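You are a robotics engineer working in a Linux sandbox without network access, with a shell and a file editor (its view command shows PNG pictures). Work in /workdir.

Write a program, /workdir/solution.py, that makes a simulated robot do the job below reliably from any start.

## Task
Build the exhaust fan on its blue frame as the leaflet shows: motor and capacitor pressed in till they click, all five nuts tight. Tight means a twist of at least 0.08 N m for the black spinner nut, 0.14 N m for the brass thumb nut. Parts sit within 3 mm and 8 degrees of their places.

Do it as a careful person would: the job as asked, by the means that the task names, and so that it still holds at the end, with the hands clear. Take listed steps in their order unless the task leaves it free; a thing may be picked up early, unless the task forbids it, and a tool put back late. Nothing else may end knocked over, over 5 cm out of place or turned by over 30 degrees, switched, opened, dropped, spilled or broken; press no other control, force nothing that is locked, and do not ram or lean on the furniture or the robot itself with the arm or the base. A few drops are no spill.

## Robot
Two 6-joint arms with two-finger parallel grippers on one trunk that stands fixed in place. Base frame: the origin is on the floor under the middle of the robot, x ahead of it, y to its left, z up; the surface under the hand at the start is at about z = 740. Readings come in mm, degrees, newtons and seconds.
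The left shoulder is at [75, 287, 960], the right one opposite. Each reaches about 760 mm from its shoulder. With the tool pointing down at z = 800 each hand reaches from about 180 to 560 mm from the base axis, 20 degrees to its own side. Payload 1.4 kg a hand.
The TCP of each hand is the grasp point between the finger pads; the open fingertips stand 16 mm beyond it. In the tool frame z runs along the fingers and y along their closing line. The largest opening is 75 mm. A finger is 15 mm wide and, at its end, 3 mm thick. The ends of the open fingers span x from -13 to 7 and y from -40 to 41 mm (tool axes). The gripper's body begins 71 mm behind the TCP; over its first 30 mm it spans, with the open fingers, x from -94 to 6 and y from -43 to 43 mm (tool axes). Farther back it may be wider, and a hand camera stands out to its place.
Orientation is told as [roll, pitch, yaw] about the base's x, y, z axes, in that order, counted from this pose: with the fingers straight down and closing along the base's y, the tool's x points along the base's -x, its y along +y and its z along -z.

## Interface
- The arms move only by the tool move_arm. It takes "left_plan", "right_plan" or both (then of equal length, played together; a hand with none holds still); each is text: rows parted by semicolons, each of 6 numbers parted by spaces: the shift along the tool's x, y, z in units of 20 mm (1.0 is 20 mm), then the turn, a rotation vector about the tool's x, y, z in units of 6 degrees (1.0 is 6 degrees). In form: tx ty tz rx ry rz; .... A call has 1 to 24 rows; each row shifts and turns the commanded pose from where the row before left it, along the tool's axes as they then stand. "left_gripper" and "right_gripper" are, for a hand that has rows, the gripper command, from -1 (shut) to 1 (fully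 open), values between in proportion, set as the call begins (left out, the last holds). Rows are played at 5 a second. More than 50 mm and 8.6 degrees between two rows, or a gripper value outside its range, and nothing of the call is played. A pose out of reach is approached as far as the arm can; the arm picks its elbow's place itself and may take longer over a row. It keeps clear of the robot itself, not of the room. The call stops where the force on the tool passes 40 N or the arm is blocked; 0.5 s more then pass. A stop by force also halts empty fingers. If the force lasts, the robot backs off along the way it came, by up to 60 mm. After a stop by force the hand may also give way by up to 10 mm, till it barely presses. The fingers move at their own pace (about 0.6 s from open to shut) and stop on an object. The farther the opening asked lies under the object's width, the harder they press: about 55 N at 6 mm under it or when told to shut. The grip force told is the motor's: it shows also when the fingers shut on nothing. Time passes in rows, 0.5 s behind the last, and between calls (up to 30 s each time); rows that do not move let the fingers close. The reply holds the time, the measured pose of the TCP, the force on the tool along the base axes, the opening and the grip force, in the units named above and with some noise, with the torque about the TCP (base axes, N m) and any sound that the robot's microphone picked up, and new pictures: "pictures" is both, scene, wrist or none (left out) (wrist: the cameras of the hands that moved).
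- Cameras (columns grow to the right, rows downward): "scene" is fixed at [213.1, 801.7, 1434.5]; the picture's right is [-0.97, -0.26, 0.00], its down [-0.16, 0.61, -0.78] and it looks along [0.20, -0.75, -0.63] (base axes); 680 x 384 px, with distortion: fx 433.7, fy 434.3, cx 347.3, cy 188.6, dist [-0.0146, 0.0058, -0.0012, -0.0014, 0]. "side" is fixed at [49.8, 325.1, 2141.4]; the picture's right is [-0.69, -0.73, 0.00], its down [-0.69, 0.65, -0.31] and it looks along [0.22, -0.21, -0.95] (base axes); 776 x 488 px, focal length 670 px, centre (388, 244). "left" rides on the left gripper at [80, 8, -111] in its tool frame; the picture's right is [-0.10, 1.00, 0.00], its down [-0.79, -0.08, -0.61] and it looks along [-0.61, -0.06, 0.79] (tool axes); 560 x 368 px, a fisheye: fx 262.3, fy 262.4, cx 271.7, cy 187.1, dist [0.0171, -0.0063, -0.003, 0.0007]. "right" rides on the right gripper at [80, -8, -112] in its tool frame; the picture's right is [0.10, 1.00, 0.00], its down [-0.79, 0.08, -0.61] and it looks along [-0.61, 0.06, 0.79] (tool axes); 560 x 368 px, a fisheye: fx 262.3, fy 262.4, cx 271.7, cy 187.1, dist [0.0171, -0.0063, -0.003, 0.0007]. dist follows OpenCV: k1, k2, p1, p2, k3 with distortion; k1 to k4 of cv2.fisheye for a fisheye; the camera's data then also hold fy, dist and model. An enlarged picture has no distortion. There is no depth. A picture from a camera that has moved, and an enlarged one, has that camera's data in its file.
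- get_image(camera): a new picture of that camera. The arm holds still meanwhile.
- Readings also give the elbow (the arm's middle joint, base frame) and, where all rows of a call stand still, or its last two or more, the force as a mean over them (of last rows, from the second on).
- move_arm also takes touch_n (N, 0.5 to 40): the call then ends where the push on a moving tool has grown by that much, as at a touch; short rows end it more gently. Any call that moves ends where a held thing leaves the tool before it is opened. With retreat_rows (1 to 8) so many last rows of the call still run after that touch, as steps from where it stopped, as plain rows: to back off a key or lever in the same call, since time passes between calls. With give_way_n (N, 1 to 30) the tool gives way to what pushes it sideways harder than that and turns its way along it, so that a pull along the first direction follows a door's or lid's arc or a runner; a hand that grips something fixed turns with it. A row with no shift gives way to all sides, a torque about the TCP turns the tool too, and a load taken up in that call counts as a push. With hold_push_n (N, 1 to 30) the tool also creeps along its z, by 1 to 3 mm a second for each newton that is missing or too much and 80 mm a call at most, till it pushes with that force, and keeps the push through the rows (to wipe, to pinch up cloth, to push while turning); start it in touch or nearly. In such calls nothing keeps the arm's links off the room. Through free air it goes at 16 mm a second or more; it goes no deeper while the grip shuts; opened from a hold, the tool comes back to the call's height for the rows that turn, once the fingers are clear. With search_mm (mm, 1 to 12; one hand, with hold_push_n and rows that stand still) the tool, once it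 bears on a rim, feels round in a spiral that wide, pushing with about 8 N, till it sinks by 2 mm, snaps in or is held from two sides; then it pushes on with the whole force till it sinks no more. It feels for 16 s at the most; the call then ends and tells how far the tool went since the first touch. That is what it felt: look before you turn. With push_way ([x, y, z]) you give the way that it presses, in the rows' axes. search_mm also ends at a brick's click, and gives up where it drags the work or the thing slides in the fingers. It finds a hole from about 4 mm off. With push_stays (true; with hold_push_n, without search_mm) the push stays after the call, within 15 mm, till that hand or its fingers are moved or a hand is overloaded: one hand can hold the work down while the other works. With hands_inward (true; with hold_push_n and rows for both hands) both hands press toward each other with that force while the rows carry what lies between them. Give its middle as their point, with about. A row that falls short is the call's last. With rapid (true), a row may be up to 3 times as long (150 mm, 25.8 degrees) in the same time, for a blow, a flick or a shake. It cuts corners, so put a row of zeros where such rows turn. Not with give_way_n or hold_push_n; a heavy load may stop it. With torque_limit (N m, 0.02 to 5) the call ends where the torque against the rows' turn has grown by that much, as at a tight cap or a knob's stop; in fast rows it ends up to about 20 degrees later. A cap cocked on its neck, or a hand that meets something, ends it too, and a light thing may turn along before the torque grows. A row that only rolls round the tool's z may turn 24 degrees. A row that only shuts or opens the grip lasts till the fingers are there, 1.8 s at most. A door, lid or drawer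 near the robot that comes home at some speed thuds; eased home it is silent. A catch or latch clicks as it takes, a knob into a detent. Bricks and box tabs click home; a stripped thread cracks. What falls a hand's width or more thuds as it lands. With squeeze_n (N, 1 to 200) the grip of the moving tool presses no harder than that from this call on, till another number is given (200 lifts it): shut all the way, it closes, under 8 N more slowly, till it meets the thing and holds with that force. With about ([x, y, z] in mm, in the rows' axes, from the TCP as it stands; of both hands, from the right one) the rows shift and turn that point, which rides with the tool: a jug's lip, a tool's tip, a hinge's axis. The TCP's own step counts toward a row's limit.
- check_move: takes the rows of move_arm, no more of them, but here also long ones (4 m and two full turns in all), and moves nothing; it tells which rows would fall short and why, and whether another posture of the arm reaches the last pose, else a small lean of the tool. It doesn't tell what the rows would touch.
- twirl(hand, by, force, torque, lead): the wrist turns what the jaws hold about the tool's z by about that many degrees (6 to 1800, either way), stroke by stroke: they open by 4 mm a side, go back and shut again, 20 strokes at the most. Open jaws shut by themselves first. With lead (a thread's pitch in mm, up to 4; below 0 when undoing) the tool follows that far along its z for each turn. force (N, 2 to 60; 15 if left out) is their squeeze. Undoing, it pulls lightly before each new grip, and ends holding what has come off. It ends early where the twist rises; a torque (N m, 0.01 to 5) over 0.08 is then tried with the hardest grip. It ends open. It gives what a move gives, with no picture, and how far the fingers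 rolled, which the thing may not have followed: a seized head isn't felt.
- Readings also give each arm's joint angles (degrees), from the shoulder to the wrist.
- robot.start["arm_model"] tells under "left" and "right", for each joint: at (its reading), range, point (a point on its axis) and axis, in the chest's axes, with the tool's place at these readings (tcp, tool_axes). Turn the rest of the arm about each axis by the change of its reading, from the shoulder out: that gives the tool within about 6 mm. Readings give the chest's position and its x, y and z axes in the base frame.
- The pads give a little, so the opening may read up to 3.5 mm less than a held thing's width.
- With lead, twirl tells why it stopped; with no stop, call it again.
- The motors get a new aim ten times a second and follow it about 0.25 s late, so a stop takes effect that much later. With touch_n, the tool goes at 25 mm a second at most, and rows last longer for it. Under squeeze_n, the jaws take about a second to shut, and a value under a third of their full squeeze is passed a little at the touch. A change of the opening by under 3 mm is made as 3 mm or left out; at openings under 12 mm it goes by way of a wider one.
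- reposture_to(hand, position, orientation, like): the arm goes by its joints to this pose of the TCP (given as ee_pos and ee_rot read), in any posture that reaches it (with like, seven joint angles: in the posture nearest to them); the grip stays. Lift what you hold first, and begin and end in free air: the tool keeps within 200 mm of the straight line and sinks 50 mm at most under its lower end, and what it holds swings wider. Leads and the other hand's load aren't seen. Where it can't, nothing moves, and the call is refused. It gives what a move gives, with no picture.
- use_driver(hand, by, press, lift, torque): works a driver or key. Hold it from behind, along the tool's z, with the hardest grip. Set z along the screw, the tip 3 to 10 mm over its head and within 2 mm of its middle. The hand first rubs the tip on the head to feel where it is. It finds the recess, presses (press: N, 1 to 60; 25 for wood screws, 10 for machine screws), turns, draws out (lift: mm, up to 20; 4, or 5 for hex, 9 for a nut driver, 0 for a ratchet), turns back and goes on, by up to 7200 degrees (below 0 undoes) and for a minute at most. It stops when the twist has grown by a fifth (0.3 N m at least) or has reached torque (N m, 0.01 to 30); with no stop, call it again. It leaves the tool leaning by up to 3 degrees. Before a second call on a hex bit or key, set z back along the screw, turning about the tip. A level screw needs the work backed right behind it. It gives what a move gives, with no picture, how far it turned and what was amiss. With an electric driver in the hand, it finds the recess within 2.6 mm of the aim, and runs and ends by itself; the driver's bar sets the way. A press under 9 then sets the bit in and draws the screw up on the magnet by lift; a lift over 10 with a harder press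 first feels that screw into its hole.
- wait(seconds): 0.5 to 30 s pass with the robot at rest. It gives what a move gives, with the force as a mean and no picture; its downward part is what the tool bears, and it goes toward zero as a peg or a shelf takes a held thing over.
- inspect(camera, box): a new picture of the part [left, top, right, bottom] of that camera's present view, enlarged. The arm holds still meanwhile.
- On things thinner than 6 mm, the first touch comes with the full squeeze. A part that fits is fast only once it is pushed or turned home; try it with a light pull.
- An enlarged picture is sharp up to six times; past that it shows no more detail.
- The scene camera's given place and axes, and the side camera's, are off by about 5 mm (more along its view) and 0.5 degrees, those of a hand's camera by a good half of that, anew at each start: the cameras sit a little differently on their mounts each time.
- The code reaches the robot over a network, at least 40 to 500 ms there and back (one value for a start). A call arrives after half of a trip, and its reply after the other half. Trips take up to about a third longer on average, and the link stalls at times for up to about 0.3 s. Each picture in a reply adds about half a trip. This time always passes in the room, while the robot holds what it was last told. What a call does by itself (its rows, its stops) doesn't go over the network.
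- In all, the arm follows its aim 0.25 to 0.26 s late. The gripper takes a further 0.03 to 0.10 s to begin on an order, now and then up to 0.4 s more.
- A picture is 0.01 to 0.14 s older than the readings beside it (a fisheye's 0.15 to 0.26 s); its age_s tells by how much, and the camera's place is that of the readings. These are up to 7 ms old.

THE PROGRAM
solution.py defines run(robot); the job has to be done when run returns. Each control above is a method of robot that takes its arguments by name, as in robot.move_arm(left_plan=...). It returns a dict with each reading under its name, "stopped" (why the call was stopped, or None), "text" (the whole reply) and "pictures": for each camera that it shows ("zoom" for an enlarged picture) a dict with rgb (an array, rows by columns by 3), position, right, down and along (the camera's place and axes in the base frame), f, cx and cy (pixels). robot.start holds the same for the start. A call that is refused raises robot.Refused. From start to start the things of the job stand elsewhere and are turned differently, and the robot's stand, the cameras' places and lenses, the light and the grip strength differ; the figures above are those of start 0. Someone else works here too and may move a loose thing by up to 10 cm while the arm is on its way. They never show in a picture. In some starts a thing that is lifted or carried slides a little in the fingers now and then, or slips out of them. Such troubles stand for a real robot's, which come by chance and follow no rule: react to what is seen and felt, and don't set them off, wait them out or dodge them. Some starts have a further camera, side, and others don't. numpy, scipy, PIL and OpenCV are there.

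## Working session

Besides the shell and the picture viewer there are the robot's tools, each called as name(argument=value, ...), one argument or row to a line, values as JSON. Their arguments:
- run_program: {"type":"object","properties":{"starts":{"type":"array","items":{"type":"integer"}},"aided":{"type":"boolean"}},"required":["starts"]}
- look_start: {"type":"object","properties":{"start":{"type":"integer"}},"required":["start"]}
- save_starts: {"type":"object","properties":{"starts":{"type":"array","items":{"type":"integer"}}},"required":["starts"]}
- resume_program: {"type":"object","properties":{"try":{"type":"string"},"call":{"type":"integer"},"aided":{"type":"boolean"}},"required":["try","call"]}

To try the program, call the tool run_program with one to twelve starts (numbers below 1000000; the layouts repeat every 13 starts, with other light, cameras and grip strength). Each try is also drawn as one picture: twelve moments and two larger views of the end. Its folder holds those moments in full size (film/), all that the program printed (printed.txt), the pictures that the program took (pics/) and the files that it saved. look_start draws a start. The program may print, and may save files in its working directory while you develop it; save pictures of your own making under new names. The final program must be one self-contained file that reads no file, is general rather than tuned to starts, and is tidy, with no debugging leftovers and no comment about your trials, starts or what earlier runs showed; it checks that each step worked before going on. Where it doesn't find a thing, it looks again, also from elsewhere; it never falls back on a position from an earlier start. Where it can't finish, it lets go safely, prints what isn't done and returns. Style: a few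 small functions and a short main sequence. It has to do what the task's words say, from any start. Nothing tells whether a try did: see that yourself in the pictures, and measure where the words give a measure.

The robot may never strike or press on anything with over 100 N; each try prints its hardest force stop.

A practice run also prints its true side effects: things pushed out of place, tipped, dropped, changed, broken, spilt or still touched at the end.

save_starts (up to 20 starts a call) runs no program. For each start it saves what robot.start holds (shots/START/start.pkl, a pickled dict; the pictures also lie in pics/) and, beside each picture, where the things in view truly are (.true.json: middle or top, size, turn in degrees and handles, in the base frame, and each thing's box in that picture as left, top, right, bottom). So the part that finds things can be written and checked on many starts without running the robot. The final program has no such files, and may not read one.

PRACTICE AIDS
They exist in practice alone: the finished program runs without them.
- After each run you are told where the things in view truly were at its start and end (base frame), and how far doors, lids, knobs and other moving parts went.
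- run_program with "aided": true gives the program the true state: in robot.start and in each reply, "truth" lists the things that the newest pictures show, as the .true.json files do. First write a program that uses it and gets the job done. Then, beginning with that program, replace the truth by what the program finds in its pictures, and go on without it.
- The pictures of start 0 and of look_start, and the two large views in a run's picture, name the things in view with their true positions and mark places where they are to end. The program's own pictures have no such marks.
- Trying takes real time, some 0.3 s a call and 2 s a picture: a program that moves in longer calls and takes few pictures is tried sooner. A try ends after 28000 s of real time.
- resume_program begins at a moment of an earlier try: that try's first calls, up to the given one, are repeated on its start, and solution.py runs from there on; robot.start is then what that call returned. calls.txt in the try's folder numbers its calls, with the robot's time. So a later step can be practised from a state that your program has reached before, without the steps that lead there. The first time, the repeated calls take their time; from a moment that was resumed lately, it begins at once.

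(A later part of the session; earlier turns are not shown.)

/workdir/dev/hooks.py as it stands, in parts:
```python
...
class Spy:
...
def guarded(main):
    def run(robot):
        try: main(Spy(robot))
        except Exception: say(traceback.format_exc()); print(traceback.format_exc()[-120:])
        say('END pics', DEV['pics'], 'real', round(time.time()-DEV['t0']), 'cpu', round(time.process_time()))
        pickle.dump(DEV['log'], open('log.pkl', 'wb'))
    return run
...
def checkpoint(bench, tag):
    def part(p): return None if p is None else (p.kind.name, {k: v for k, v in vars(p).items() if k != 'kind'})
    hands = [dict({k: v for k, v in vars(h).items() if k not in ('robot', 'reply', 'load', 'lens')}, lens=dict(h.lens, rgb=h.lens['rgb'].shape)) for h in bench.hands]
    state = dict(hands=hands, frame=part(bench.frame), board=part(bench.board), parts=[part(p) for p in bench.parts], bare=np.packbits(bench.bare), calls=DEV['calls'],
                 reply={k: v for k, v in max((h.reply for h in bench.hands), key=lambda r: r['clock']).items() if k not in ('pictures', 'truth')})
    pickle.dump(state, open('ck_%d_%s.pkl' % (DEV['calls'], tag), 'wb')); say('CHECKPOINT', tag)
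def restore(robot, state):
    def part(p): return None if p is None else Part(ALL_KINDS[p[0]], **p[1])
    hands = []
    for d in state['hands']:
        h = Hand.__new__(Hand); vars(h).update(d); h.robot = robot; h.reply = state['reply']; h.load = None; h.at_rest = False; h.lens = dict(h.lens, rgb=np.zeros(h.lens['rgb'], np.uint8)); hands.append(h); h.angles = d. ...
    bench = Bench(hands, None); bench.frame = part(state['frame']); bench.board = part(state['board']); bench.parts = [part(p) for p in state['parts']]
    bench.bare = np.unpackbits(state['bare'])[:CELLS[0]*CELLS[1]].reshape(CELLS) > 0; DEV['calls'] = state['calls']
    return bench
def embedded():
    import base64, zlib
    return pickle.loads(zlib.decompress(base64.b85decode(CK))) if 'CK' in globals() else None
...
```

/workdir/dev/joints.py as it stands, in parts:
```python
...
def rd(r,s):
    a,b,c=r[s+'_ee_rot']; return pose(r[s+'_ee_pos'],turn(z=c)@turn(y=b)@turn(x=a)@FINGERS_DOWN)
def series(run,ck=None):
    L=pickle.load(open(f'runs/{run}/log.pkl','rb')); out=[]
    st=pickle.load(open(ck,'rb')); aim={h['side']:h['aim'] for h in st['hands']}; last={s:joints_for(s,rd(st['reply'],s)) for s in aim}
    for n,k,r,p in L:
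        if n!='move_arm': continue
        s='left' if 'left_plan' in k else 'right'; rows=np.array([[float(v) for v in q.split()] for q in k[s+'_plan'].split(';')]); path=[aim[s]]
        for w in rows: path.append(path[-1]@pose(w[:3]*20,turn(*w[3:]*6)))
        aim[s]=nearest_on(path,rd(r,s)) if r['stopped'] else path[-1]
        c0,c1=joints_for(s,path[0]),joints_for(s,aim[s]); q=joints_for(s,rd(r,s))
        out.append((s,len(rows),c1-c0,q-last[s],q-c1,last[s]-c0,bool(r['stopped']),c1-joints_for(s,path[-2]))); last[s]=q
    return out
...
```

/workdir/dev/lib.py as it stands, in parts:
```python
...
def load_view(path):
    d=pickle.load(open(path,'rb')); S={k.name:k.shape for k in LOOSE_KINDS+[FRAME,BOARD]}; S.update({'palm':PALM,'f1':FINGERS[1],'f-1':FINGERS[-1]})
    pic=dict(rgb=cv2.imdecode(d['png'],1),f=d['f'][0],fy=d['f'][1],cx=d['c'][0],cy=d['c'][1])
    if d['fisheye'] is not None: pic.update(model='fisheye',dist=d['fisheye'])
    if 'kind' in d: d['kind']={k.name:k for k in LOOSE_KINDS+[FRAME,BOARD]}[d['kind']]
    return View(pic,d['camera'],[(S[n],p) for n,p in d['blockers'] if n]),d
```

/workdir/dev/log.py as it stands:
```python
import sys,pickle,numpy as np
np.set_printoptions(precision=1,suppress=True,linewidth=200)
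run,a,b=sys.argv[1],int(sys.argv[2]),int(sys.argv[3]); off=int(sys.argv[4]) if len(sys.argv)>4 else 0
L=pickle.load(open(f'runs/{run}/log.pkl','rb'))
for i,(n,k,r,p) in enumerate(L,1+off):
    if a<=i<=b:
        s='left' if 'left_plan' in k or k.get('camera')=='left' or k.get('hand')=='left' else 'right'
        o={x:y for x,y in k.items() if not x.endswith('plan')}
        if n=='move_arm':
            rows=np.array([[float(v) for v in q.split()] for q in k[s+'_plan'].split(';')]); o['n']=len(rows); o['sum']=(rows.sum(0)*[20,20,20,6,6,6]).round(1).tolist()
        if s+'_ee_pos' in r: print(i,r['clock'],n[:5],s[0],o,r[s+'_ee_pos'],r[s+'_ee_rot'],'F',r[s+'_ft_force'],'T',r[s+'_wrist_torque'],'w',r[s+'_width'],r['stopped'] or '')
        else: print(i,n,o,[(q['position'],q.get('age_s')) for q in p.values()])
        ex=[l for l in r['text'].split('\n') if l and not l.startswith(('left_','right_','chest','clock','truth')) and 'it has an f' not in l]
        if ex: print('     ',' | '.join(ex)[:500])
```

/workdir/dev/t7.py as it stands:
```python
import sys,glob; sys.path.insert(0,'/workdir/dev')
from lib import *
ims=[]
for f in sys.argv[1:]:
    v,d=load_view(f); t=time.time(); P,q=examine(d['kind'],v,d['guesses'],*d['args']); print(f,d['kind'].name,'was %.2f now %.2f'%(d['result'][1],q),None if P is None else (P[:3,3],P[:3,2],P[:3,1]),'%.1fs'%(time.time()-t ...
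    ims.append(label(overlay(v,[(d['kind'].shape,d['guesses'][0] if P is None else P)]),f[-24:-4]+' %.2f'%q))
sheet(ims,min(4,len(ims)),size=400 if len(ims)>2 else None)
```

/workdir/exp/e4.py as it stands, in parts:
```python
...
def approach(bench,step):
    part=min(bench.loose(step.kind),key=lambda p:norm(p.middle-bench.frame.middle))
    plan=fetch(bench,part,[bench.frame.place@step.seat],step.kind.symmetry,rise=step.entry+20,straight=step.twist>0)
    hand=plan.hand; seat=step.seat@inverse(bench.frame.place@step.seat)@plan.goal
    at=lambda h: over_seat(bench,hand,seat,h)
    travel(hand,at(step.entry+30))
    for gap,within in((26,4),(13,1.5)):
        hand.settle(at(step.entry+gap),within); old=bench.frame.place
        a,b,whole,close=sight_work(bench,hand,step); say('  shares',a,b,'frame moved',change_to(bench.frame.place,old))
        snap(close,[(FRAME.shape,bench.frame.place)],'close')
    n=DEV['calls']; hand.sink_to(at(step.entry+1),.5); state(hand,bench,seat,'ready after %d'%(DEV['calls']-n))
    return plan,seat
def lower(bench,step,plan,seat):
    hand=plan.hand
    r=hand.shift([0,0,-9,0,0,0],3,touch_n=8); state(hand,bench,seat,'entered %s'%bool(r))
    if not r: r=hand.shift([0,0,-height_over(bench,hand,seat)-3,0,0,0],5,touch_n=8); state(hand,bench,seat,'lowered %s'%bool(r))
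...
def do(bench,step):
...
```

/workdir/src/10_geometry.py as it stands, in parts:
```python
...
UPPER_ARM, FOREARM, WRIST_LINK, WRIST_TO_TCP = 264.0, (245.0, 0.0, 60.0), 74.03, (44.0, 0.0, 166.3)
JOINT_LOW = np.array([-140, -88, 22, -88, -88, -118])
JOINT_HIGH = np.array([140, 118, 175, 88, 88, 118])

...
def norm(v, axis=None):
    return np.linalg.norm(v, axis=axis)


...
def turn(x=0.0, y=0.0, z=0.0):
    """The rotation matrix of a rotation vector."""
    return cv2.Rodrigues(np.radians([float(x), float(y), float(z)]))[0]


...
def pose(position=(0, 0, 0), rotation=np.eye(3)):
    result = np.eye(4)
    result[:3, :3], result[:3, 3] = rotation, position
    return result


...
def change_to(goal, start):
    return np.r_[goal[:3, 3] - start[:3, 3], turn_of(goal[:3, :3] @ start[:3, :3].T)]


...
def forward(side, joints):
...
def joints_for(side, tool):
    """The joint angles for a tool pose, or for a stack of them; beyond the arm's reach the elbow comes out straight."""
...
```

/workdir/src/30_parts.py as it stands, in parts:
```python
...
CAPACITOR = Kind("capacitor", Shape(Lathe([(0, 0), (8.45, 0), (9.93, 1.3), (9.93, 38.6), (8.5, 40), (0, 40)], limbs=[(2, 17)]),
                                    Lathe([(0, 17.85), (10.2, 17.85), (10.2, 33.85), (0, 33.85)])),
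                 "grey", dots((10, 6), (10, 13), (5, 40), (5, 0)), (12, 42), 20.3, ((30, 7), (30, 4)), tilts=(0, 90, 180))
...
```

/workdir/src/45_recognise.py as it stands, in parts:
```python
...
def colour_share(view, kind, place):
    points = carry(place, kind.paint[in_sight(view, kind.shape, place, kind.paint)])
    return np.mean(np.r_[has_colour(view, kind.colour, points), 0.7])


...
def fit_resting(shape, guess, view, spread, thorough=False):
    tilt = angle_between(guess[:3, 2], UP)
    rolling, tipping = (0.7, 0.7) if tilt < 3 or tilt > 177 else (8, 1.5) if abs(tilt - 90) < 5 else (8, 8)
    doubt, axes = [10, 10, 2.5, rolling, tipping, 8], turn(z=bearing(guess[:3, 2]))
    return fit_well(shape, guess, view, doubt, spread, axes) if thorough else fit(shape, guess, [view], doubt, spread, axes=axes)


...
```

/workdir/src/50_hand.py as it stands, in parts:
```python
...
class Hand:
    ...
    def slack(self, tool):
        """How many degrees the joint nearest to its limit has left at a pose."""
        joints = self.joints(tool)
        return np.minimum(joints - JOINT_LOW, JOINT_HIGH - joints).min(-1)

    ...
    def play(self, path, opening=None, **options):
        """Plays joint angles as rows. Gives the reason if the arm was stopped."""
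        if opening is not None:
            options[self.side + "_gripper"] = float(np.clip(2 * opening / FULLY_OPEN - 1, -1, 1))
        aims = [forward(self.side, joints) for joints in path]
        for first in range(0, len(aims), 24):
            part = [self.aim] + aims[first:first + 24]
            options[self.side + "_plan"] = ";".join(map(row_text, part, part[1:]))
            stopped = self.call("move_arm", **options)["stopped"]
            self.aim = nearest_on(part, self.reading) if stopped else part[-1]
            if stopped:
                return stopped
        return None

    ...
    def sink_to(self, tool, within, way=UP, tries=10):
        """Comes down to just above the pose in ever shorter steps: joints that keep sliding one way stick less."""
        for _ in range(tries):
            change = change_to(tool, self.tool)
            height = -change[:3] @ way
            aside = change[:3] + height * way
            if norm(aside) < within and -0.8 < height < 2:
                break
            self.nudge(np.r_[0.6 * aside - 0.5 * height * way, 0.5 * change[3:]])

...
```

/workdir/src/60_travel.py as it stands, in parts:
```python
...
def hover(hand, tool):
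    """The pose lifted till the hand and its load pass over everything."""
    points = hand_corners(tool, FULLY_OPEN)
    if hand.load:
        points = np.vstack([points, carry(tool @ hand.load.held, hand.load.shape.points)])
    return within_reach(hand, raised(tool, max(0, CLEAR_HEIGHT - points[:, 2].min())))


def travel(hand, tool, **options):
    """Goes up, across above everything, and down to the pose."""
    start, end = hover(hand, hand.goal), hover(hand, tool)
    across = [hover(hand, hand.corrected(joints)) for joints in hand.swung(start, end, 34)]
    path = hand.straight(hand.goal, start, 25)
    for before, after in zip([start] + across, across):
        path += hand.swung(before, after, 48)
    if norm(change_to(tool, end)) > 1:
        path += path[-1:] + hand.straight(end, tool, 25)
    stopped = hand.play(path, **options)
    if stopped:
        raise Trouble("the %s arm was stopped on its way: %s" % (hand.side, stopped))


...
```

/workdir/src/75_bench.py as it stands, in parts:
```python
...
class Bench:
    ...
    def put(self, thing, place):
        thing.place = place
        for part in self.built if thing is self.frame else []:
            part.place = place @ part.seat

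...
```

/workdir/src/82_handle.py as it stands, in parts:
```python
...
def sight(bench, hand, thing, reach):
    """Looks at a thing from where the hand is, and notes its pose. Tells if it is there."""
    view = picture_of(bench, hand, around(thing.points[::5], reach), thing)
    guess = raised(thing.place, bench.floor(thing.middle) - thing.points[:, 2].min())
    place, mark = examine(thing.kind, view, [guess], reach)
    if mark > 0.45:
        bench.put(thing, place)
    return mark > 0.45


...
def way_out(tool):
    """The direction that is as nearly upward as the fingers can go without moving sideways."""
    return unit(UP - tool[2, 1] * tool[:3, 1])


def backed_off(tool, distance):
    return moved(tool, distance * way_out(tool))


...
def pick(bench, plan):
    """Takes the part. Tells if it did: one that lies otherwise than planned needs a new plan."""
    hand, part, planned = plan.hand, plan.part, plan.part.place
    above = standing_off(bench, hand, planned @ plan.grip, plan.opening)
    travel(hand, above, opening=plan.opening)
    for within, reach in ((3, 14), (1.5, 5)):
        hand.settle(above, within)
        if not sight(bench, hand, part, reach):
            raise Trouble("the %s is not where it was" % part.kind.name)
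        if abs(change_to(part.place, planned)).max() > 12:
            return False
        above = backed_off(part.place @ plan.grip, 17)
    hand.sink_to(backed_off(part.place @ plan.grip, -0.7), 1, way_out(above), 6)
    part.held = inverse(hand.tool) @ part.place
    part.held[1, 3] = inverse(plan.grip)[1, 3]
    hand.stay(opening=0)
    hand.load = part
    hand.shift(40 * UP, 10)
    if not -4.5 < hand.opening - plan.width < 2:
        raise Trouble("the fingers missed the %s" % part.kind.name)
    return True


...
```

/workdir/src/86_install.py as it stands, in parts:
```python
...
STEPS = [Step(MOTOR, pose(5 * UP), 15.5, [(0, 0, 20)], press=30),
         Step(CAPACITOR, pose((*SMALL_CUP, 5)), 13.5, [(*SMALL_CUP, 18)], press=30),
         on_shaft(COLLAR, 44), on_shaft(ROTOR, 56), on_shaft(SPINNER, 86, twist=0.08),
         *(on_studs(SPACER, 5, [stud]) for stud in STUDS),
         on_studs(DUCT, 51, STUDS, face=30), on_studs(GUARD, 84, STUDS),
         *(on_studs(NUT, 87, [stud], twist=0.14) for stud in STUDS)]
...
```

View /workdir/v/m.png

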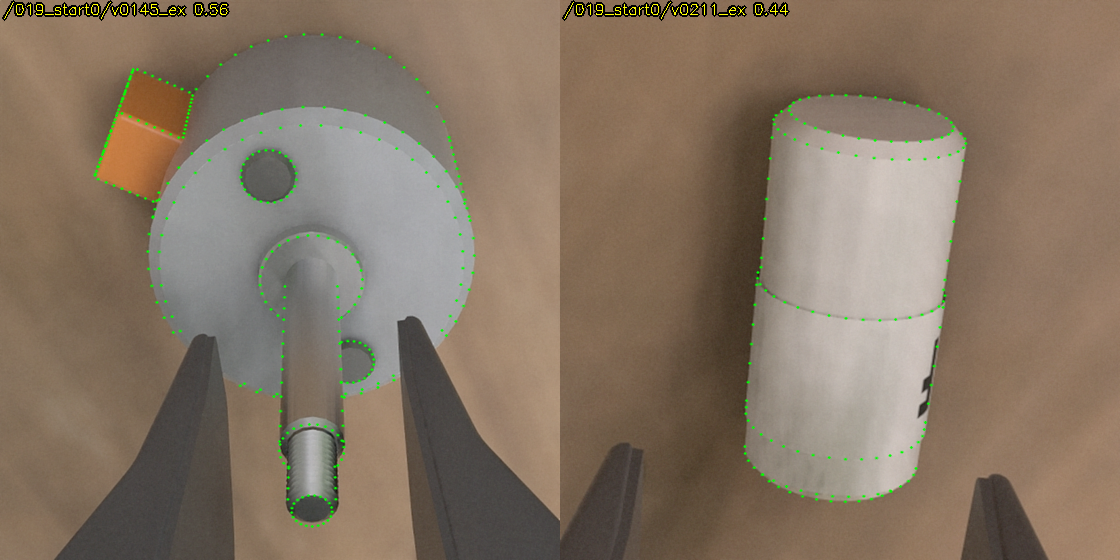

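```bash
cd /workdir && sed -i "s/and 'it has an f' not in l/and 'it has an f' not in l and 'joints allow' not in l/" dev/log.py && python3 dev/log.py 019_start0 108 135 107 | cut -c1-200 | grep -v "wait\|inspect"; cat > /tmp/a.py <<'E'
import sys; sys.path.insert(0,'/workdir/dev')
from joints import *
D=series('019_start0','runs/012_start0/ck_107_frame.pkl')
for s,n,dc,dq,e1,e0,stop,_ in D[:30]: print(s[0],n,'dc',dc.clip(-9,9),'e',e1,stop)
E
python3 /tmp/a.py
```

```text
108 176.7 move_ l {'left_gripper': -0.36181575433911894, 'n': 24, 'sum': [-168.1, 38.6, 19.1, 25.2, -30.1, 87.8]} [558.1, -83.2, 820.1] [11.9, -44.8, -93.5] F [1.4, 0.4, 2.4] T [0.08, 0.09, 0.06] w 24
109 177.4 move_ l {'n': 1, 'sum': [-1.4, 4.6, 3.1, -0.2, -0.6, 0.6]} [568.4, -88.9, 821.3] [14.8, -46.0, -95.8] F [-8.2, 4.9, 1.1] T [0.05, -0.01, 0.08] w 24.0 
110 178.2 move_ l {'n': 1, 'sum': [1.3, -2.6, -0.9, 0.3, 0.1, -0.1]} [565.9, -87.7, 819.0] [14.3, -45.8, -95.7] F [-6.7, 3.9, 1.2] T [0.1, 0.02, 0.06] w 24.0 
113 183.9 move_ l {'n': 2, 'sum': [12.1, 1.5, 14.8, 1.6, -0.4, -1.6]} [571.7, -90.9, 803.3] [13.1, -46.5, -95.4] F [-12.0, 6.1, 2.5] T [0.01, -0.14, 0.02] w 24.0 
114 184.9 move_ l {'n': 1, 'sum': [6.5, -2.9, 3.1, 1.3, 0.1, -1.5]} [570.2, -89.8, 796.2] [10.3, -46.9, -93.5] F [-13.1, 5.7, 1.7] T [0.04, -0.15, -0.03] w 24.0 
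115 185.7 move_ l {'n': 1, 'sum': [1.3, -0.9, -0.3, 0.5, 0.2, -0.8]} [570.1, -88.1, 794.8] [8.9, -46.8, -92.5] F [-13.0, 5.9, 1.9] T [0.01, -0.15, 0.0] w 24.0 
118 191.6 move_ l {'n': 1, 'sum': [5.5, 0.2, 6.9, 0.3, 0.3, -0.4]} [569.6, -88.7, 785.6] [7.9, -46.6, -91.7] F [-10.0, 4.9, 1.9] T [-0.01, -0.14, 0.01] w 24.0 
119 192.4 move_ l {'n': 1, 'sum': [2.6, 0.2, 3.7, 0.1, 0.1, -0.2]} [571.2, -90.5, 781.9] [7.6, -46.6, -91.6] F [-7.6, 4.6, 1.9] T [0.04, -0.18, -0.02] w 24.0 
120 193.2 move_ l {'n': 1, 'sum': [1.8, -0.6, 1.7, 0.0, 0.1, -0.1]} [570.7, -90.2, 779.5] [7.2, -46.5, -91.3] F [-8.9, 4.8, 2.5] T [0.05, -0.12, 0.01] w 24.0 
121 194.2 move_ l {'n': 1, 'sum': [0.8, -0.2, 1.0, -0.0, 0.1, -0.0]} [567.7, -89.8, 775.6] [6.1, -46.2, -90.2] F [3.7, -2.3, -0.7] T [-0.02, -0.06, -0.02] w 24.0 
122 195.1 move_ l {'n': 1, 'sum': [-1.3, 1.6, 0.3, -0.3, -0.1, 0.4]} [571.8, -92.0, 779.3] [7.5, -46.7, -91.3] F [-6.2, 4.4, 2.2] T [0.01, -0.1, -0.03] w 24.0 
123 196.0 move_ l {'n': 1, 'sum': [1.3, -1.0, 0.4, 0.1, 0.2, 0.1]} [566.0, -89.2, 770.1] [5.4, -45.9, -89.8] F [5.4, -3.5, -1.4] T [-0.1, 0.04, 0.1] w 24.0 
124 197.0 move_ l {'left_gripper': -1.0, 'n': 1, 'sum': [0.0, 0.0, 0.0, 0.0, 0.0, 0.0]} [566.8, -89.0, 771.3] [5.7, -45.9, -90.0] F [-6.5, 4.1, 0.0] T [-0.05, -0.06, 0.0] w 7.4 
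125 198.6 move_ l {'n': 5, 'sum': [-27.6, 0.6, -28.7, 0.0, 0.0, 0.0]} [562.1, -84.2, 800.8] [4.5, -44.8, -88.8] F [1.2, -2.0, -7.8] T [0.04, -0.07, -0.04] w 7.4 
126 204.1 move_ l {'n': 24, 'sum': [21.6, -3.8, -212.0, 3.8, 16.8, -142.2]} [473.9, 77.7, 940.3] [-22.3, 36.1, 39.9] F [13.1, -1.2, -2.6] T [0.1, -0.06, -0.01] w 7.4 
127 206.5 move_ l {'n': 9, 'sum': [-94.0, 10.4, 65.5, -1.0, 2.6, -22.8]} [472.1, 95.7, 832.6] [-1.7, 44.0, 69.3] F [-2.1, 0.0, -0.5] T [0.1, 0.05, -0.07] w 7.4 
130 211.8 move_ l {'n': 1, 'sum': [-2.9, -1.9, 8.8, 0.8, 0.8, -0.5]} [473.6, 92.4, 824.3] [-2.5, 44.4, 69.5] F [-0.9, 1.2, 0.2] T [0.12, -0.01, -0.08] w 7.4 
131 212.6 move_ l {'n': 1, 'sum': [-0.7, -1.2, 5.8, 0.4, 0.6, -0.2]} [474.6, 87.8, 819.2] [-2.7, 45.3, 69.9] F [-0.9, 0.6, -0.2] T [0.15, 0.04, -0.06] w 7.4 
132 213.3 move_ l {'n': 1, 'sum': [-0.3, 0.2, 2.4, 0.1, 0.2, -0.0]} [474.6, 86.7, 817.3] [-2.7, 45.4, 70.0] F [-0.1, 0.4, -0.9] T [0.11, 0.02, -0.05] w 7.4 
133 215.1 move_ l {'touch_n': 5, 'n': 5, 'sum': [-10.5, 0.5, 9.4, 0.0, 0.0, 0.0]} [474.8, 85.6, 809.5] [-2.7, 46.3, 70.3] F [2.8, 0.6, -0.1] T [0.05, -0.04, -0.05] w 7.4 stopped in row 5 (left hand): 
      stopped in row 5 (left hand): the force on the tool changed by as much as was asked; the commanded pose now lies on the row's line, as far along as the tool got
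134 216.1 move_ l {'left_gripper': -0.36181575433911894, 'n': 1, 'sum': [0.0, 0.0, 0.0, 0.0, 0.0, 0.0]} [473.4, 85.2, 808.7] [-2.4, 46.3, 70.4] F [9.7, 1.8, -3.0] T [-0.08, 0.05, 0.01] w 24.3 
135 217.9 move_ l {'n': 6, 'sum': [44.9, -2.3, -40.1, 0.0, 0.0, 0.0]} [475.2, 82.7, 866.5] [-3.7, 46.0, 69.3] F [1.8, -0.7, -3.8] T [-0.08, -0.07, -0.02] w 24.3 
l 24 dc [ 9.    9.   -9.   -5.06 -9.    9.  ] e [-0.   -1.02  1.26  0.85  0.51 -0.55] False
l 1 dc [ 0.09  1.59 -2.7   0.47 -0.34  0.34] e [ 0.04 -0.82  1.27 -0.96  0.53 -0.64] False
l 1 dc [-0.   -0.75  1.52 -0.44 -0.09  0.12] e [ 0.04 -0.41  0.7  -0.62  0.48 -0.51] False
l 2 dc [ 0.51  6.48 -9.    3.86 -1.74 -0.56] e [-0.11 -1.73  3.04 -2.45  0.87  0.19] False
l 1 dc [ 0.33  2.16 -3.12  2.35 -1.03 -0.52] e [-0.09 -1.55  2.72 -2.42  0.62  0.28] False
l 1 dc [ 0.14  1.12 -2.29  1.87 -0.34 -0.35] e [ 0.   -1.19  2.05 -1.92  0.51  0.62] False
l 1 dc [-0.05  3.37 -5.06  2.1   0.03 -0.17] e [ 0.01 -2.41  4.6  -3.09  0.42  0.56] False
l 1 dc [-0.04  3.01 -5.25  2.46  0.03 -0.08] e [ 0.02 -1.97  3.63 -2.59  0.26  0.66] False
l 1 dc [-0.04  0.26 -0.04 -0.09  0.08 -0.08] e [ 0.07 -1.53  2.67 -1.94  0.14  0.7 ] False
l 1 dc [-0.04 -0.07  0.41 -0.34  0.1  -0.06] e [-0.02 -2.08  4.17 -2.36  0.17  0.25] False
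l 1 dc [-0.03  1.64 -3.4   1.4   0.1   0.2 ] e [ 0.04 -2.36  4.38 -2.93  0.07  0.2 ] False
l 1 dc [-0.03 -1.27  2.76 -1.25  0.1   0.19] e [ 0.02 -1.55  3.98 -1.97 -0.07 -0.06] False
l 1 dc [0. 0. 0. 0. 0. 0.] e [ 0.05 -1.66  3.97 -1.98  0.01  0.03] False
l 5 dc [-0.   -2.59 -3.74  6.33  0.   -0.  ] e [ 0.06 -2.55  7.46 -3.29  0.61 -0.  ] False
l 24 dc [ 9. -9.  9.  9. -9. -9.] e [-0.06  0.74  0.09 -0.73  2.74  1.08] False
l 9 dc [ 3.18  6.46  9.   -9.   -1.61 -9.  ] e [-0.11 -0.24  0.53  0.05  2.69  0.38] False
l 1 dc [-0.38  0.48  1.57 -3.25 -1.06 -1.65] e [ 0.03 -0.29  0.38  0.12  3.08  0.79] False
l 1 dc [-0.36  0.36  0.76 -1.88 -0.72 -1.  ] e [0.05 0.07 0.03 0.18 2.78 0.74] False
l 1 dc [-0.16 -0.    0.56 -0.88 -0.2  -0.37] e [ 0.1   0.26 -0.36  0.52  2.85  0.84] False
l 5 dc [ 0.    1.73  0.11 -1.84  0.    0.  ] e [ 0.14 -0.27 -0.3   1.02  1.94  0.64] True
l 1 dc [0. 0. 0. 0. 0. 0.] e [ 0.05 -0.26 -0.1   1.04  1.99  0.67] False
l 6 dc [-0.01 -6.59 -2.04  8.62 -0.   -0.01] e [-0.24 -0.07 -0.06 -0.28  2.09  0.47] False
l 11 dc [-9.   -9.   -2.52  3.27  9.   -9.  ] e [-0.75 -0.14 -0.68  1.81  2.17  0.41] False
l 1 dc [ 0.25  0.54 -0.22 -0.8  -1.12 -0.34] e [-0.7  -0.17 -0.34  1.18  2.88  0.65] False
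l 4 dc [ 0.35  2.75  4.97 -7.81 -0.85 -0.13] e [-0.7  -0.28 -0.2   1.14  3.14  0.73] False
l 1 dc [ 0.11  0.41  0.35 -0.86 -0.53 -0.16] e [-0.42 -0.17 -0.27  1.01  2.66  0.96] False
l 1 dc [-0.08  0.61  0.89 -1.57 -0.12  0.03] e [-0.52 -0.29 -0.35  1.36  2.89  0.65] False
l 1 dc [-0.08  0.37  0.61 -1.04 -0.12  0.12] e [-0.36 -0.54 -0.01  1.02  2.91  0.6 ] False
l 1 dc [-0.08  0.31  0.13 -0.35 -0.12  0.12] e [-0.32 -0.31 -0.18  1.08  2.83  0.54] False
l 1 dc [-0.07  0.04  0.15 -0.2  -0.02  0.13] e [-0.37 -0.29 -0.02  0.92  2.85  0.39] False
```

```bash
cd /workdir && cat > /tmp/a.py <<'E'
import sys; sys.path.insert(0,'/workdir/dev')
from joints import *
L=pickle.load(open('runs/019_start0/log.pkl','rb'))
n,k,r,p=L[126-108]; print([l for l in r['text'].split('\n') if not l.startswith(('right','chest','truth'))][:14]); print(r.keys())
st=pickle.load(open('runs/012_start0/ck_107_frame.pkl','rb')); aim=[h['aim'] for h in st['hands']][0]
print('ck',change_to(rd(st['reply'],'left'),aim))
for i,(n,k,r,p) in enumerate(L[:19]):
    if n!='move_arm': continue
    rows=np.array([[float(v) for v in q.split()] for q in k['left_plan'].split(';')])
    for w in rows:
        aim=aim@pose(w[:3]*20,turn(*w[3:]*6))
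        if i==18: print(joints_for('left',aim).round(),aim[:3,3].round())
    print(i+108,change_to(rd(r,'left'),aim),r['left_joint angles'])
E
python3 /tmp/a.py
```

```text
['clock: 204.1', 'left_ee_pos: [473.9, 77.7, 940.3]', 'left_ee_rot: [-22.3, 36.1, 39.9]', 'left_ft_force: [13.1, -1.2, -2.6]', 'left_wrist_torque: [0.1, -0.06, -0.01]', 'left_width: 7.4', 'left_grasp_force: 55.3', 'left_joint angles: [11.2, 53.3, 0.0, 51.7, 78.5, 48.5, 57.2]', 'left_elbow: [286.9, 254.9, 1118.1]', "left joints allow a turn about the tool's z of: [40.0, -60.0]"]
dict_keys(['stopped', 'text', 'clock', 'left_ee_pos', 'left_ee_rot', 'left_ft_force', 'left_wrist_torque', 'left_width', 'left_grasp_force', 'left_joint angles', 'left_elbow', 'right_ee_pos', 'right_ee_rot', 'right_ft_force', 'right_wrist_torque', 'right_width', 'right_grasp_force', 'right_joint angles', 'right_elbow', "left joints allow a turn about the tool's z of", 'chest position', 'chest axes', 'truth'])
ck [-0.83  0.45 -2.49 -0.27 -0.03 -0.53]
108 [-4.36  4.11  0.62  0.83  1.09  0.68] [32.4, 66.5, 0.0, 46.2, 30.7, 59.7, -45.9]
109 [ 0.99  1.27  2.17 -0.04 -0.2   0.8 ] [32.3, 68.4, 0.0, 43.4, 29.5, 59.4, -46.2]
110 [ 1.04  1.11  0.68  0.06 -0.11  0.68] [32.3, 68.1, 0.0, 44.2, 29.5, 59.3, -46.5]
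113 [ 2.14  0.11  3.47  0.01 -1.47  0.28] [31.9, 73.2, 0.0, 37.5, 31.6, 57.9, -46.6]
114 [ 2.74 -0.79  3.6  -0.19 -1.53  0.08] [31.6, 75.7, 0.0, 33.9, 34.1, 56.7, -46.2]
115 [ 3.52 -0.15  3.06 -0.12 -1.57 -0.13] [31.4, 77.0, 0.0, 31.3, 36.2, 56.2, -46.1]
118 [ 2.06  0.46  2.57 -0.11 -1.36 -0.14] [31.4, 79.4, 0.0, 28.2, 37.5, 56.1, -46.0]
119 [ 3.11 -0.47  3.21 -0.23 -1.38 -0.28] [31.4, 82.5, 0.0, 22.8, 39.9, 56.0, -45.9]
120 [ 3.07 -0.17  3.3  -0.24 -1.24 -0.33] [31.4, 83.2, 0.0, 21.7, 40.5, 56.0, -45.9]
121 [ 0.19  0.35  0.68  0.01 -0.49 -0.09] [31.5, 83.2, 0.0, 22.4, 40.5, 56.1, -45.5]
122 [ 2.63 -0.82  3.58 -0.41 -0.95 -0.07] [31.5, 84.0, 0.0, 20.2, 40.8, 56.1, -45.6]
123 [-2.25  1.44 -4.37  0.19  0.47  0.03] [31.5, 83.9, 0.0, 21.9, 40.8, 56.0, -45.6]
124 [-1.45  1.64 -3.17  0.19  0.26  0.04] [31.5, 83.5, 0.0, 22.6, 40.4, 56.2, -45.6]
125 [ -3.75   4.96 -13.37   1.28   1.12   0.39] [31.5, 80.2, 0.0, 21.9, 45.7, 56.7, -45.6]
[-32.  75.  25.  46. -34.  46.] [562. -86. 834.]
[-31.  71.  28.  46. -34.  46.] [557. -83. 854.]
[-31.  68.  30.  48. -34.  46.] [553. -79. 874.]
[-31.  66.  31.  50. -34.  46.] [548. -76. 894.]
[-31.  64.  30.  53. -34.  46.] [544. -72. 913.]
[-30.  64.  29.  55. -35.  40.] [539. -61. 914.]
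[-29.  63.  29.  58. -35.  35.] [533. -50. 915.]
[-28.  63.  29.  60. -36.  29.] [527. -39. 917.]
[-27.  63.  29.  63. -36.  24.] [521. -30. 919.]
[-26.  62.  29.  65. -37.  18.] [516. -20. 922.]
[-25.  62.  30.  66. -37.  13.] [510. -11. 924.]
[-24.  61.  31.  68. -38.   8.] [504.  -3. 927.]
[-23.  61.  32.  70. -38.   2.] [499.   5. 930.]
[-22.  60.  33.  71. -39.  -3.] [494.  12. 933.]
[-21.  59.  34.  72. -39.  -9.] [490.  19. 937.]
[-20.  58.  36.  73. -40. -14.] [486.  26. 940.]
[-19.  58.  38.  74. -40. -20.] [482.  32. 943.]
[-17.  57.  40.  75. -41. -25.] [479.  39. 945.]
[-16.  56.  42.  76. -42. -31.] [477.  45. 948.]
[-15.  55.  43.  77. -42. -36.] [475.  50. 950.]
[-14.  55.  45.  78. -43. -42.] [474.  56. 952.]
[-13.  54.  47.  78. -43. -47.] [473.  62. 953.]
[-12.  53.  49.  79. -44. -53.] [473.  68. 954.]
[-11.  53.  51.  79. -44. -58.] [473.  73. 954.]
126 [  1.27   4.29 -13.28   2.51  -1.14  -1.02] [11.2, 53.3, 0.0, 51.7, 78.5, 48.5, 57.2]
```

```bash
cd /workdir && cat > /tmp/a.py <<'E'
import sys; sys.path.insert(0,'/workdir/dev')
from joints import *
L=pickle.load(open('runs/019_start0/log.pkl','rb'))
D=series('019_start0','runs/012_start0/ck_107_frame.pkl'); it=iter(D); prev={}
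for i,(n,k,r,p) in enumerate(L,108):
    if n!='move_arm': continue
    s,nn,dc,dq,e1,e0,stop,_=next(it); R=rd(r,s); w=np.array([[float(v) for v in q.split()] for q in k[s+'_plan'].split(';')]).sum(0)
    if 146<=i<=151 or 165<=i<=174 or 193<=i<=197: print(i,'cmd',R[:3,:3]@w[:3]*20,'got',change_to(R,prev[s])[:3],'dc',dc,'dq',dq)
    prev[s]=R
E
python3 /tmp/a.py
```

```text
146 cmd [-0.4  -0.49 -8.34] got [-1.  -0.9 -7.3] dc [-0.08  0.61  0.89 -1.57 -0.12  0.03] dq [-0.18  0.49  0.82 -1.21  0.11 -0.28]
147 cmd [-0.57 -0.58 -5.29] got [ 0.2  0.3 -4.8] dc [-0.08  0.37  0.61 -1.04 -0.12  0.12] dq [ 0.08  0.12  0.95 -1.38 -0.1   0.07]
148 cmd [-0.64 -0.68 -2.85] got [-0.4 -0.8 -3.8] dc [-0.08  0.31  0.13 -0.35 -0.12  0.12] dq [-0.04  0.53 -0.04 -0.3  -0.2   0.06]
149 cmd [-0.52 -0.46 -0.94] got [-0.8 -0.8 -1.7] dc [-0.07  0.04  0.15 -0.2  -0.02  0.13] dq [-0.13  0.06  0.31 -0.36  0.   -0.03]
150 cmd [-0.31 -0.59 -0.09] got [ 0.6 -0.4 -0.2] dc [-0.07  0.02 -0.02 -0.01 -0.02  0.13] dq [-0.02  0.01  0.04 -0.25 -0.    0.08]
151 cmd [-0.73 -0.43  0.01] got [-1.2  0.5 -0.5] dc [-0.07 -0.    0.    0.09 -0.02  0.12] dq [ 0.01 -0.07  0.24  0.03  0.    0.01]
165 cmd [-0.26  0.87 -6.88] got [ 0.4 -0.2 -6.2] dc [ 0.11  0.65  0.83 -1.43 -0.2   0.09] dq [ 0.03  0.66  0.59 -1.34 -0.04  0.03]
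166 cmd [-0.39  0.74 -3.83] got [-0.3  1.2 -3.6] dc [ 0.11  0.34  0.53 -0.82 -0.2   0.09] dq [ 0.25  0.09  0.85 -1.06 -0.26 -0.07]
167 cmd [-0.13 -0.03 -2.07] got [ 0.  -1.  -2.7] dc [-0.01  0.32  0.06 -0.28 -0.07  0.09] dq [-0.03  0.45  0.05 -0.52 -0.23  0.16]
168 cmd [-0.24  0.46 -0.69] got [ 0.4 -0.1 -0.4] dc [ 0.01  0.08  0.05 -0.02  0.04  0.07] dq [ 0.03  0.11 -0.07 -0.04 -0.    0.03]
169 cmd [-0.41  0.58 -0.49] got [ 0.1  0.9 -1.2] dc [ 0.01  0.02  0.1  -0.01  0.04  0.06] dq [ 0.13  0.22 -0.02  0.03 -0.02  0.13]
170 cmd [-0.53  0.05  0.08] got [-0.4 -0.3  0.1] dc [-0.07 -0.09  0.1  -0.01  0.06 -0.02] dq [-0.08 -0.02  0.    0.02 -0.    0.02]
171 cmd [-0.53  0.05  0.04] got [-0.8  0.9 -0.9] dc [-0.07 -0.08  0.1  -0.01  0.06 -0.03] dq [ 0.02 -0.05  0.31 -0.17  0.04  0.02]
172 cmd [ 0.1  -0.49  0.45] got [-0.7 -0.3 -0.2] dc [-0.07 -0.03 -0.1   0.06  0.06 -0.04] dq [-0.07  0.01  0.06 -0.03 -0.09  0.03]
173 cmd [ 0.3  -0.54  0.56] got [ 0.  -0.4  0.1] dc [-0.07 -0.03 -0.14  0.08  0.08 -0.05] dq [-0.08 -0.06  0.05 -0.12  0.06  0.02]
174 cmd [ 0.15 -0.42  0.5 ] got [ 0.1  0.  -0.1] dc [-0.07 -0.   -0.15  0.14  0.09 -0.06] dq [ 0.01  0.01  0.01 -0.02  0.   -0.09]
193 cmd [-0.5   0.68 -8.7 ] got [-0.9  1.3 -9. ] dc [ 0.12  1.01  0.3  -1.13 -0.12  0.16] dq [ 0.21  0.86  0.65 -1.41 -0.03  0.01]
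194 cmd [ 0.12  0.19 -4.27] got [ 0.7  0.  -5.1] dc [ 0.05  0.64 -0.12 -0.39 -0.1   0.15] dq [ 0.03  1.   -0.57 -0.15 -0.08  0.03]
195 cmd [-0.28  0.19 -1.71] got [ 0.  -0.2 -0.6] dc [ 0.04  0.12  0.2  -0.34 -0.06  0.16] dq [-0.   -0.06  0.24 -0.3  -0.07 -0.  ]
196 cmd [-0.28  0.31 -1.41] got [ 0.2  0.8 -0.8] dc [ 0.04  0.16  0.07 -0.18 -0.03  0.16] dq [ 0.11  0.14 -0.06 -0.07  0.    0.01]
197 cmd [-0.4  -0.16 -1.02] got [ 0.1 -0.3 -0.9] dc [-0.03  0.08  0.11 -0.15 -0.03  0.15] dq [-0.05  0.12 -0.01 -0.11  0.    0.05]
```

```bash
cd /workdir && python3 - <<'E'
p='src/50_hand.py'; s=open(p).read()
s=s.replace("if norm(aside) < within and -0.8 < height < 2:","if norm(aside) < within and abs(height) < 1.5:")
s=s.replace("Comes down to just above the pose","Comes down to the pose").replace("0.6 * aside - 0.5 * height * way","0.6 * aside - 0.55 * height * way")
s=s.replace("aims = [forward(self.side, joints) for joints in path]","aims = [forward(self.side, np.clip(joints, JOINT_LOW, JOINT_HIGH)) for joints in path]")
open(p,'w').write(s)
p='src/10_geometry.py'; s=open(p).read()
s=s.replace("[-140, -88, 22, -88, -88, -118]","[-140, -88, 24, -88, -88, -116]").replace("[140, 118, 175, 88, 88, 118]","[140, 118, 175, 88, 88, 116]")
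open(p,'w').write(s)
p='src/82_handle.py'; s=open(p).read()
s=s.replace('''        if abs(change_to(part.place, planned)).max() > 12:
            return False
        above = backed_off(part.place @ plan.grip, 17)
    hand.sink_to(backed_off(part.place @ plan.grip, -0.7), 1, way_out(above), 6)''','''        above = backed_off(part.place @ plan.grip, 17)
        if abs(change_to(part.place, planned)).max() > 12 or hand.slack(above) < 3:
            return False
    hand.sink_to(part.place @ plan.grip, 1.2, way_out(above), 6)''')
s=s.replace('''    if mark > 0.45:
        bench.put(thing, place)
    return mark > 0.45''','''    if mark > 0.35:
        bench.put(thing, place)
    return mark > 0.35''')
open(p,'w').write(s)
p='src/60_travel.py'; s=open(p).read()
s=s.replace('''    start, end = hover(hand, hand.goal), hover(hand, tool)
''','''    drift = change_to(hand.aim, hand.reading)
    if norm(drift[:3]) > 12 or norm(drift[3:]) > 4:
        hand.aim = hand.reading
    start, end = hover(hand, hand.goal), hover(hand, tool)
''')
open(p,'w').write(s)
p='exp/e4.py'; s=open(p).read()
s=s.replace("hand.sink_to(at(step.entry+1),.5)","hand.sink_to(at(step.entry+2),.7)").replace("[0,0,-9,0,0,0],3,touch_n=8","[0,0,-10,0,0,0],3,touch_n=8")
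open(p,'w').write(s)
E
cat > /tmp/a.py <<'E'
import sys; sys.path.insert(0,'/workdir/dev')
from lib import *
v,d=load_view('runs/019_start0/v0211_ex.pkl'); P=d['result'][0]; print(colour_share(v,CAPACITOR,P),fit_resting(CAPACITOR.shape,P,v,3)[1], v.rgb[250,300],v.rgb[250,220],v.rgb[400,300],v.rgb[100,100])
E
python3 /tmp/a.py
cat exp/e4.py > exp/e6.py; cat >> exp/e6.py <<'E'
def main(robot):
    bench=restore(robot,embedded())
    for h in bench.hands: h.aim=h.reading
    for step in STEPS[1:4]: do(bench,step)
    plan,seat=approach(bench,STEPS[4]); checkpoint(bench,'spinner_ready')
run=guarded(main)
E
sed -i 's/^    bench.bare = np.unpackbits/    for p in bench.parts:\n        if p.held is not None: min(hands, key=lambda h: abs(h.opening - p.kind.width) + norm(h.tool[:3, 3] - bench.frame.middle) \/ 20).load = p\n    bench.bare = np.unpackbits/' dev/hooks.py
dev/build.sh exp/e6.py runs/019_start0/ck_183_motor.pkl
```

```text
0.4484375 0.6878544688224792 [178 166 156] [112 100  88] [149 142 131] [113  83  58]
1618 solution.py
```

resume_program(
  try="019_start0",
  call=183,
  aided=true,
)

```text
start 0: the program ran to its end; ended at 485 s after 170 calls; force stops 0; side effects: none; picture: runs/020_start0/film.png
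truly, at the start (base frame, mm): blue exhaust fan frame middle [466.0, 63.0, 791.0], turned -93.0 degrees; yellow shaft collar middle [451.0, -110.0, 746.0], turned -125.0 degrees; small red rotor middle [282.0, 52.0, 755.0], turned -121.0 degrees; cream duct ring middle [375.0, 307.0, 756.0], turned -96.0 degrees; small black guard middle [557.0, 255.0, 759.0], turned 178.0 degrees; long spacer middle [368.0, -85.0, 786.0], turned 90.0 degrees; long spacer middle [368.0, -135.0, 786.0], turned 90.0 degrees; long spacer middle [368.0, -185.0, 786.0], turned 90.0 degrees; long spacer middle [368.0, -235.0, 786.0], turned 90.0 degrees; small grey motor middle [569.0, -94.0, 762.0], turned -175.0 degrees; small round capacitor middle [447.0, -293.0, 750.0], turned -71.0 degrees; black spinner nut middle [346.0, -288.0, 749.0], turned -7.0 degrees; brass thumb nut middle [238.0, -323.0, 747.0], turned 77.0 degrees; brass thumb nut middle [490.0, -210.0, 747.0], turned 107.0 degrees; brass thumb nut middle [286.0, -319.0, 747.0], turned -39.0 degrees; brass thumb nut middle [213.0, -138.0, 747.0], turned -171.0 degrees
truly, at the end (base frame, mm): blue exhaust fan frame middle [308.0, 51.0, 791.0], turned 0.0 degrees; yellow shaft collar middle [308.0, 51.0, 791.0], turned 11.0 degrees; small red rotor middle [307.0, 53.0, 812.0], turned 40.0 degrees; cream duct ring middle [375.0, 307.0, 756.0], turned -96.0 degrees; small black guard middle [557.0, 255.0, 759.0], turned 178.0 degrees; long spacer middle [368.0, -85.0, 786.0], turned 90.0 degrees; long spacer middle [368.0, -135.0, 786.0], turned 90.0 degrees; long spacer middle [368.0, -185.0, 786.0], turned 90.0 degrees; long spacer middle [368.0, -235.0, 786.0], turned 90.0 degrees; small grey motor middle [308.0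, 46.0, 792.0], turned 0.0 degrees; small round capacitor middle [361.0, 51.0, 767.0], turned -138.0 degrees; black spinner nut middle [346.0, -288.0, 749.0], turned -7.0 degrees; brass thumb nut middle [238.0, -323.0, 747.0], turned 77.0 degrees; brass thumb nut middle [490.0, -210.0, 747.0], turned 107.0 degrees; brass thumb nut middle [286.0, -319.0, 747.0], turned -39.0 degrees; brass thumb nut middle [213.0, -138.0, 747.0], turned -171.0 degrees
   raise Trouble("the %s is not where it was" % part.kind.name)
<run_path>.Trouble: the spinner nut is not where it was
```

```bash
cd /workdir && grep -v "^  File\|^    \S" runs/020_start0/dev.txt | grep -v "STOPPED\|load share\|  sink" | cut -c1-190 | tail -48; python3 dev/t7.py $(ls runs/020_start0/v*_ex.pkl | tail -1)
```

```text
 351.2 #236   examine capacitor mark 0.54 [436.7 -291.2 739.4|t0.7 b17 y69.5] moved [ 0.7  2.8 -0.6 -0.2  0.6 -0.5]
 351.2 #236 PLAN capacitor right final [436.7 -291.2 739.4|t0.7 b17 y69.5] -> [353.4 49.9 746.3|t0.6 b60 y49.8] w 20.3 lean 9 -> 10 j [  2.  36. 103.  30.   3. -18.] [49. 51. 75. 47. -7. 48.
 360.4 #241   examine capacitor mark 0.72 [436.7 -294.3 737.9|t0.4 b51 y69.8] moved [ 0.  -3.1 -2.1 -0.1 -0.4  0.3]
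 365.3 #247   examine capacitor mark 0.78 [436.6 -294.4 738.6|t0.4 b61 y69.9] moved [-0.1 -0.1 -1.5 -0.  -0.1  0.1]
 370.7 #252   picked capacitor width 18.9 force [ 1.  -0.6 -4. ] held [ 5.51 -0.   40.11] nominal [ 5.21 -0.   38.84]
 377.5 #257   shares 0.77 0.82 frame moved [ 0.51  2.35 -0.68  0.16 -0.11  0.25]
 380.6 #262   shares 0.71 0.84 frame moved [ 0.02  0.04 -0.2   0.11 -0.16 -0.04]
 386.7 #269 ready after 7 rel [ 0.29 -0.32 14.68] [-0.09  0.05 -0.19] F [-4.4 -6.   0.7] aim-read [ 2.53 -0.63  0.32] w 18.9 []
 388.1 #270 entered False rel [-0.33 -0.3   8.88] [-0.08  0.21 -0.19] F [-0.9 -0.4  6.9] aim-read [ 2.78 -0.67 -3.89] w 18.9 []
 389.6 #271 lowered True rel [-0.05 -0.23  3.76] [-0.06  0.2  -0.07] F [-7.4 -7.5 -0.6] aim-read [ 2.09 -0.46  0.05] w 18.9 []
 390.6 #272 push None rel [-0.28 -0.27  3.35] [-0.07  0.06  0.01] F [3.7 6.8 5.5] aim-read [ 1.9   0.16 -2.55] w 18.9 []
 391.6 #273 push None rel [-0.5  -0.26  2.85] [-0.07  0.06  0.02] F [1.5 3.1 9.4] aim-read [ 2.02  0.37 -5.06] w 18.9 []
 392.6 #274 push None rel [-0.83 -0.24  1.67] [-0.07  0.19  0.02] F [-0.2  0.7 13.7] aim-read [ 2.33  0.49 -6.86] w 18.9 []
 393.6 #275 push None rel [-0.95  0.02 -0.44] [0.01 0.13 0.18] F [-0.4 -0.6 15.1] aim-read [ 2.65  0.41 -7.76] w 18.9 ['heard: snap']
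 394.6 #276 eased rel [ 0.36 -0.01  1.36] [ 0.   -0.15  0.18] F [-7.3 -8.7  0.1] aim-read [ 2.19 -0.36  1.45] w 18.9 []
 398.4 #280 AFTER capacitor 0.32 0.78 [-1.72  0.04 -1.26  0.14  0.26  0.17] [([361.0, 51.0, 767.0], 0, [747.0, 787.0]), ([308.0, 51.0, 791.0], 0, [740.0, 841.0])]
 398.4 #280 CHECKPOINT capacitor
 398.4 #280 PLAN collar right final [445.7 -107.8 740.0|t0.0 b-0 y-125.0] -> [302.4 53.8 785.3|t0.2 b112 y9.8] w 17.7 lean 0 -> 0 j [20. 49. 87. 43.  0. 85.] [ 57.  53.  68.  58.   0. -14.]
 405.5 #284   examine collar mark 0.80 [442.7 -106.0 739.2|t0.4 b79 y-124.9] moved [-3.   1.8 -0.8 -0.4  0.1  0.1]
 408.6 #288   examine collar mark 0.82 [442.6 -106.1 738.7|t0.6 b80 y-124.8] moved [-0.  -0.1 -1.4 -0.1  0.   0.1]
 416.3 #296   picked collar width 16.6 force [ 1.   0.5 -3.4] held [-1.01  0.   18.1 ] nominal [ 0.   0.  18.8]
 423.7 #301   shares 0.8 0.85 frame moved [-0.06 -2.16  0.32  0.08  0.01  0.21]
 426.8 #306   shares 0.72 0.83 frame moved [-0.24 -0.07 -0.14  0.03  0.04  0.01]
 430.0 #309 ready after 3 rel [ 0.05 -0.23 54.59] [ 0.05 -0.01  0.21] F [3.7 6.3 0.7] aim-read [3.01 0.6  2.44] w 16.6 []
 431.4 #310 entered False rel [ 1.07  0.86 48.25] [ 0.35 -0.29  0.21] F [-0.9 -0.4  2.5] aim-read [ 2.16 -0.43 -1.26] w 16.6 []
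 434.2 #311 lowered False rel [ 0.14 -0.04 -0.37] [ 0.12 -0.07  0.19] F [0.4 2.4 8.9] aim-read [ 3.49  0.22 -3.86] w 16.6 []
 438.3 #315 AFTER collar 0.96 0.76 [ 0.37 -1.13  1.47  0.86 -0.21  0.  ] [([308.0, 51.0, 791.0], 0, [785.0, 797.0]), ([308.0, 51.0, 791.0], 0, [740.0, 841.0])]
 438.3 #315 CHECKPOINT collar
 438.3 #315 PLAN rotor right final [545.3 -273.3 739.4|t0.2 b24 y10.0] -> [302.2 53.2 798.6|t0.0 b-129 y40.0] w 23.7 lean 10 -> 10 j [  3.  59.  62.  48.   3. -17.] [55. 40. 83. 46. -1.  4.]
 445.7 #319   examine rotor mark 0.90 [543.3 -272.9 737.7|t0.3 b76 y10.1] moved [-2.   0.4 -2.5 -0.2 -0.1  0.1]
 450.5 #325   examine rotor mark 0.85 [544.5 -272.8 738.7|t0.4 b106 y10.2] moved [ 1.2  0.2 -1.6 -0.1 -0.2  0.1]
 455.7 #330   picked rotor width 22.4 force [ 0.9 -0.4 -3.8] held [ 4.8  -0.   37.21] nominal [ 4.43 -0.   36.41]
 462.4 #335   shares 0.9 0.85 frame moved [-0.75 -0.27 -0.89 -0.01 -0.03 -0.02]
 465.5 #340   shares 0.93 0.87 frame moved [-0.33 -0.08 -0.63 -0.02  0.04  0.07]
 467.7 #342 ready after 2 rel [-0.6   0.39 44.14] [-0.09  0.27 -0.19] F [1.9 3.2 1.6] aim-read [ 2.   -0.4   0.51] w 22.4 []
 469.1 #343 entered False rel [-0.12  0.52 35.2 ] [ 0.02 -0.13 -0.19] F [-0.5 -1.8  2.6] aim-read [ 1.95 -0.63 -0.6 ] w 22.4 []
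 471.7 #344 lowered True rel [-0.52 -0.07  0.04] [-0.11 -0.15 -0.26] F [-4.  -5.5 -0.1] aim-read [ 1.51  0.31 -0.06] w 22.4 []
 476.1 #348 AFTER rotor 0.82 0.86 [-0.42 -0.32  0.37  0.77 -0.24  0.01] [([307.0, 53.0, 812.0], 0, [797.0, 827.0]), ([308.0, 51.0, 791.0], 0, [740.0, 841.0])]
 476.1 #348 CHECKPOINT rotor
 476.1 #348 PLAN spinner nut right final [340.7 -285.8 740.0|t0.0 b0 y-7.0] -> [302.0 53.7 828.1|t0.1 b168 y40.1] w 25.8 lean 0 -> 0 j [ -6.  25. 131.  23.   0.  80.] [49. 39. 82. 57.  0. 89
 484.8 #353   examine spinner nut mark 0.06 [339.3 -283.6 740.1|t0.1 b64 y-7.0] moved [-1.4  2.2  0.1 -0.1  0.   0. ]
 484.8 #353 Traceback (most recent call last):
         ~~~~^^^^^^^^^^^^
              ~~~~~~~~^^^^^^^^^^^^^^^^
       ~~~~^^^^^^^^^^^^^
<run_path>.Trouble: the spinner nut is not where it was

 484.8 #353 END pics 30 real 317 cpu 15
runs/020_start0/v0353_ex.pkl spinner nut was 0.06 now 0.06 (array([ 339.32, -283.57,  740.06]), array([0., 0., 1.]), array([ 0.12,  0.99, -0.  ])) 0.1s
```

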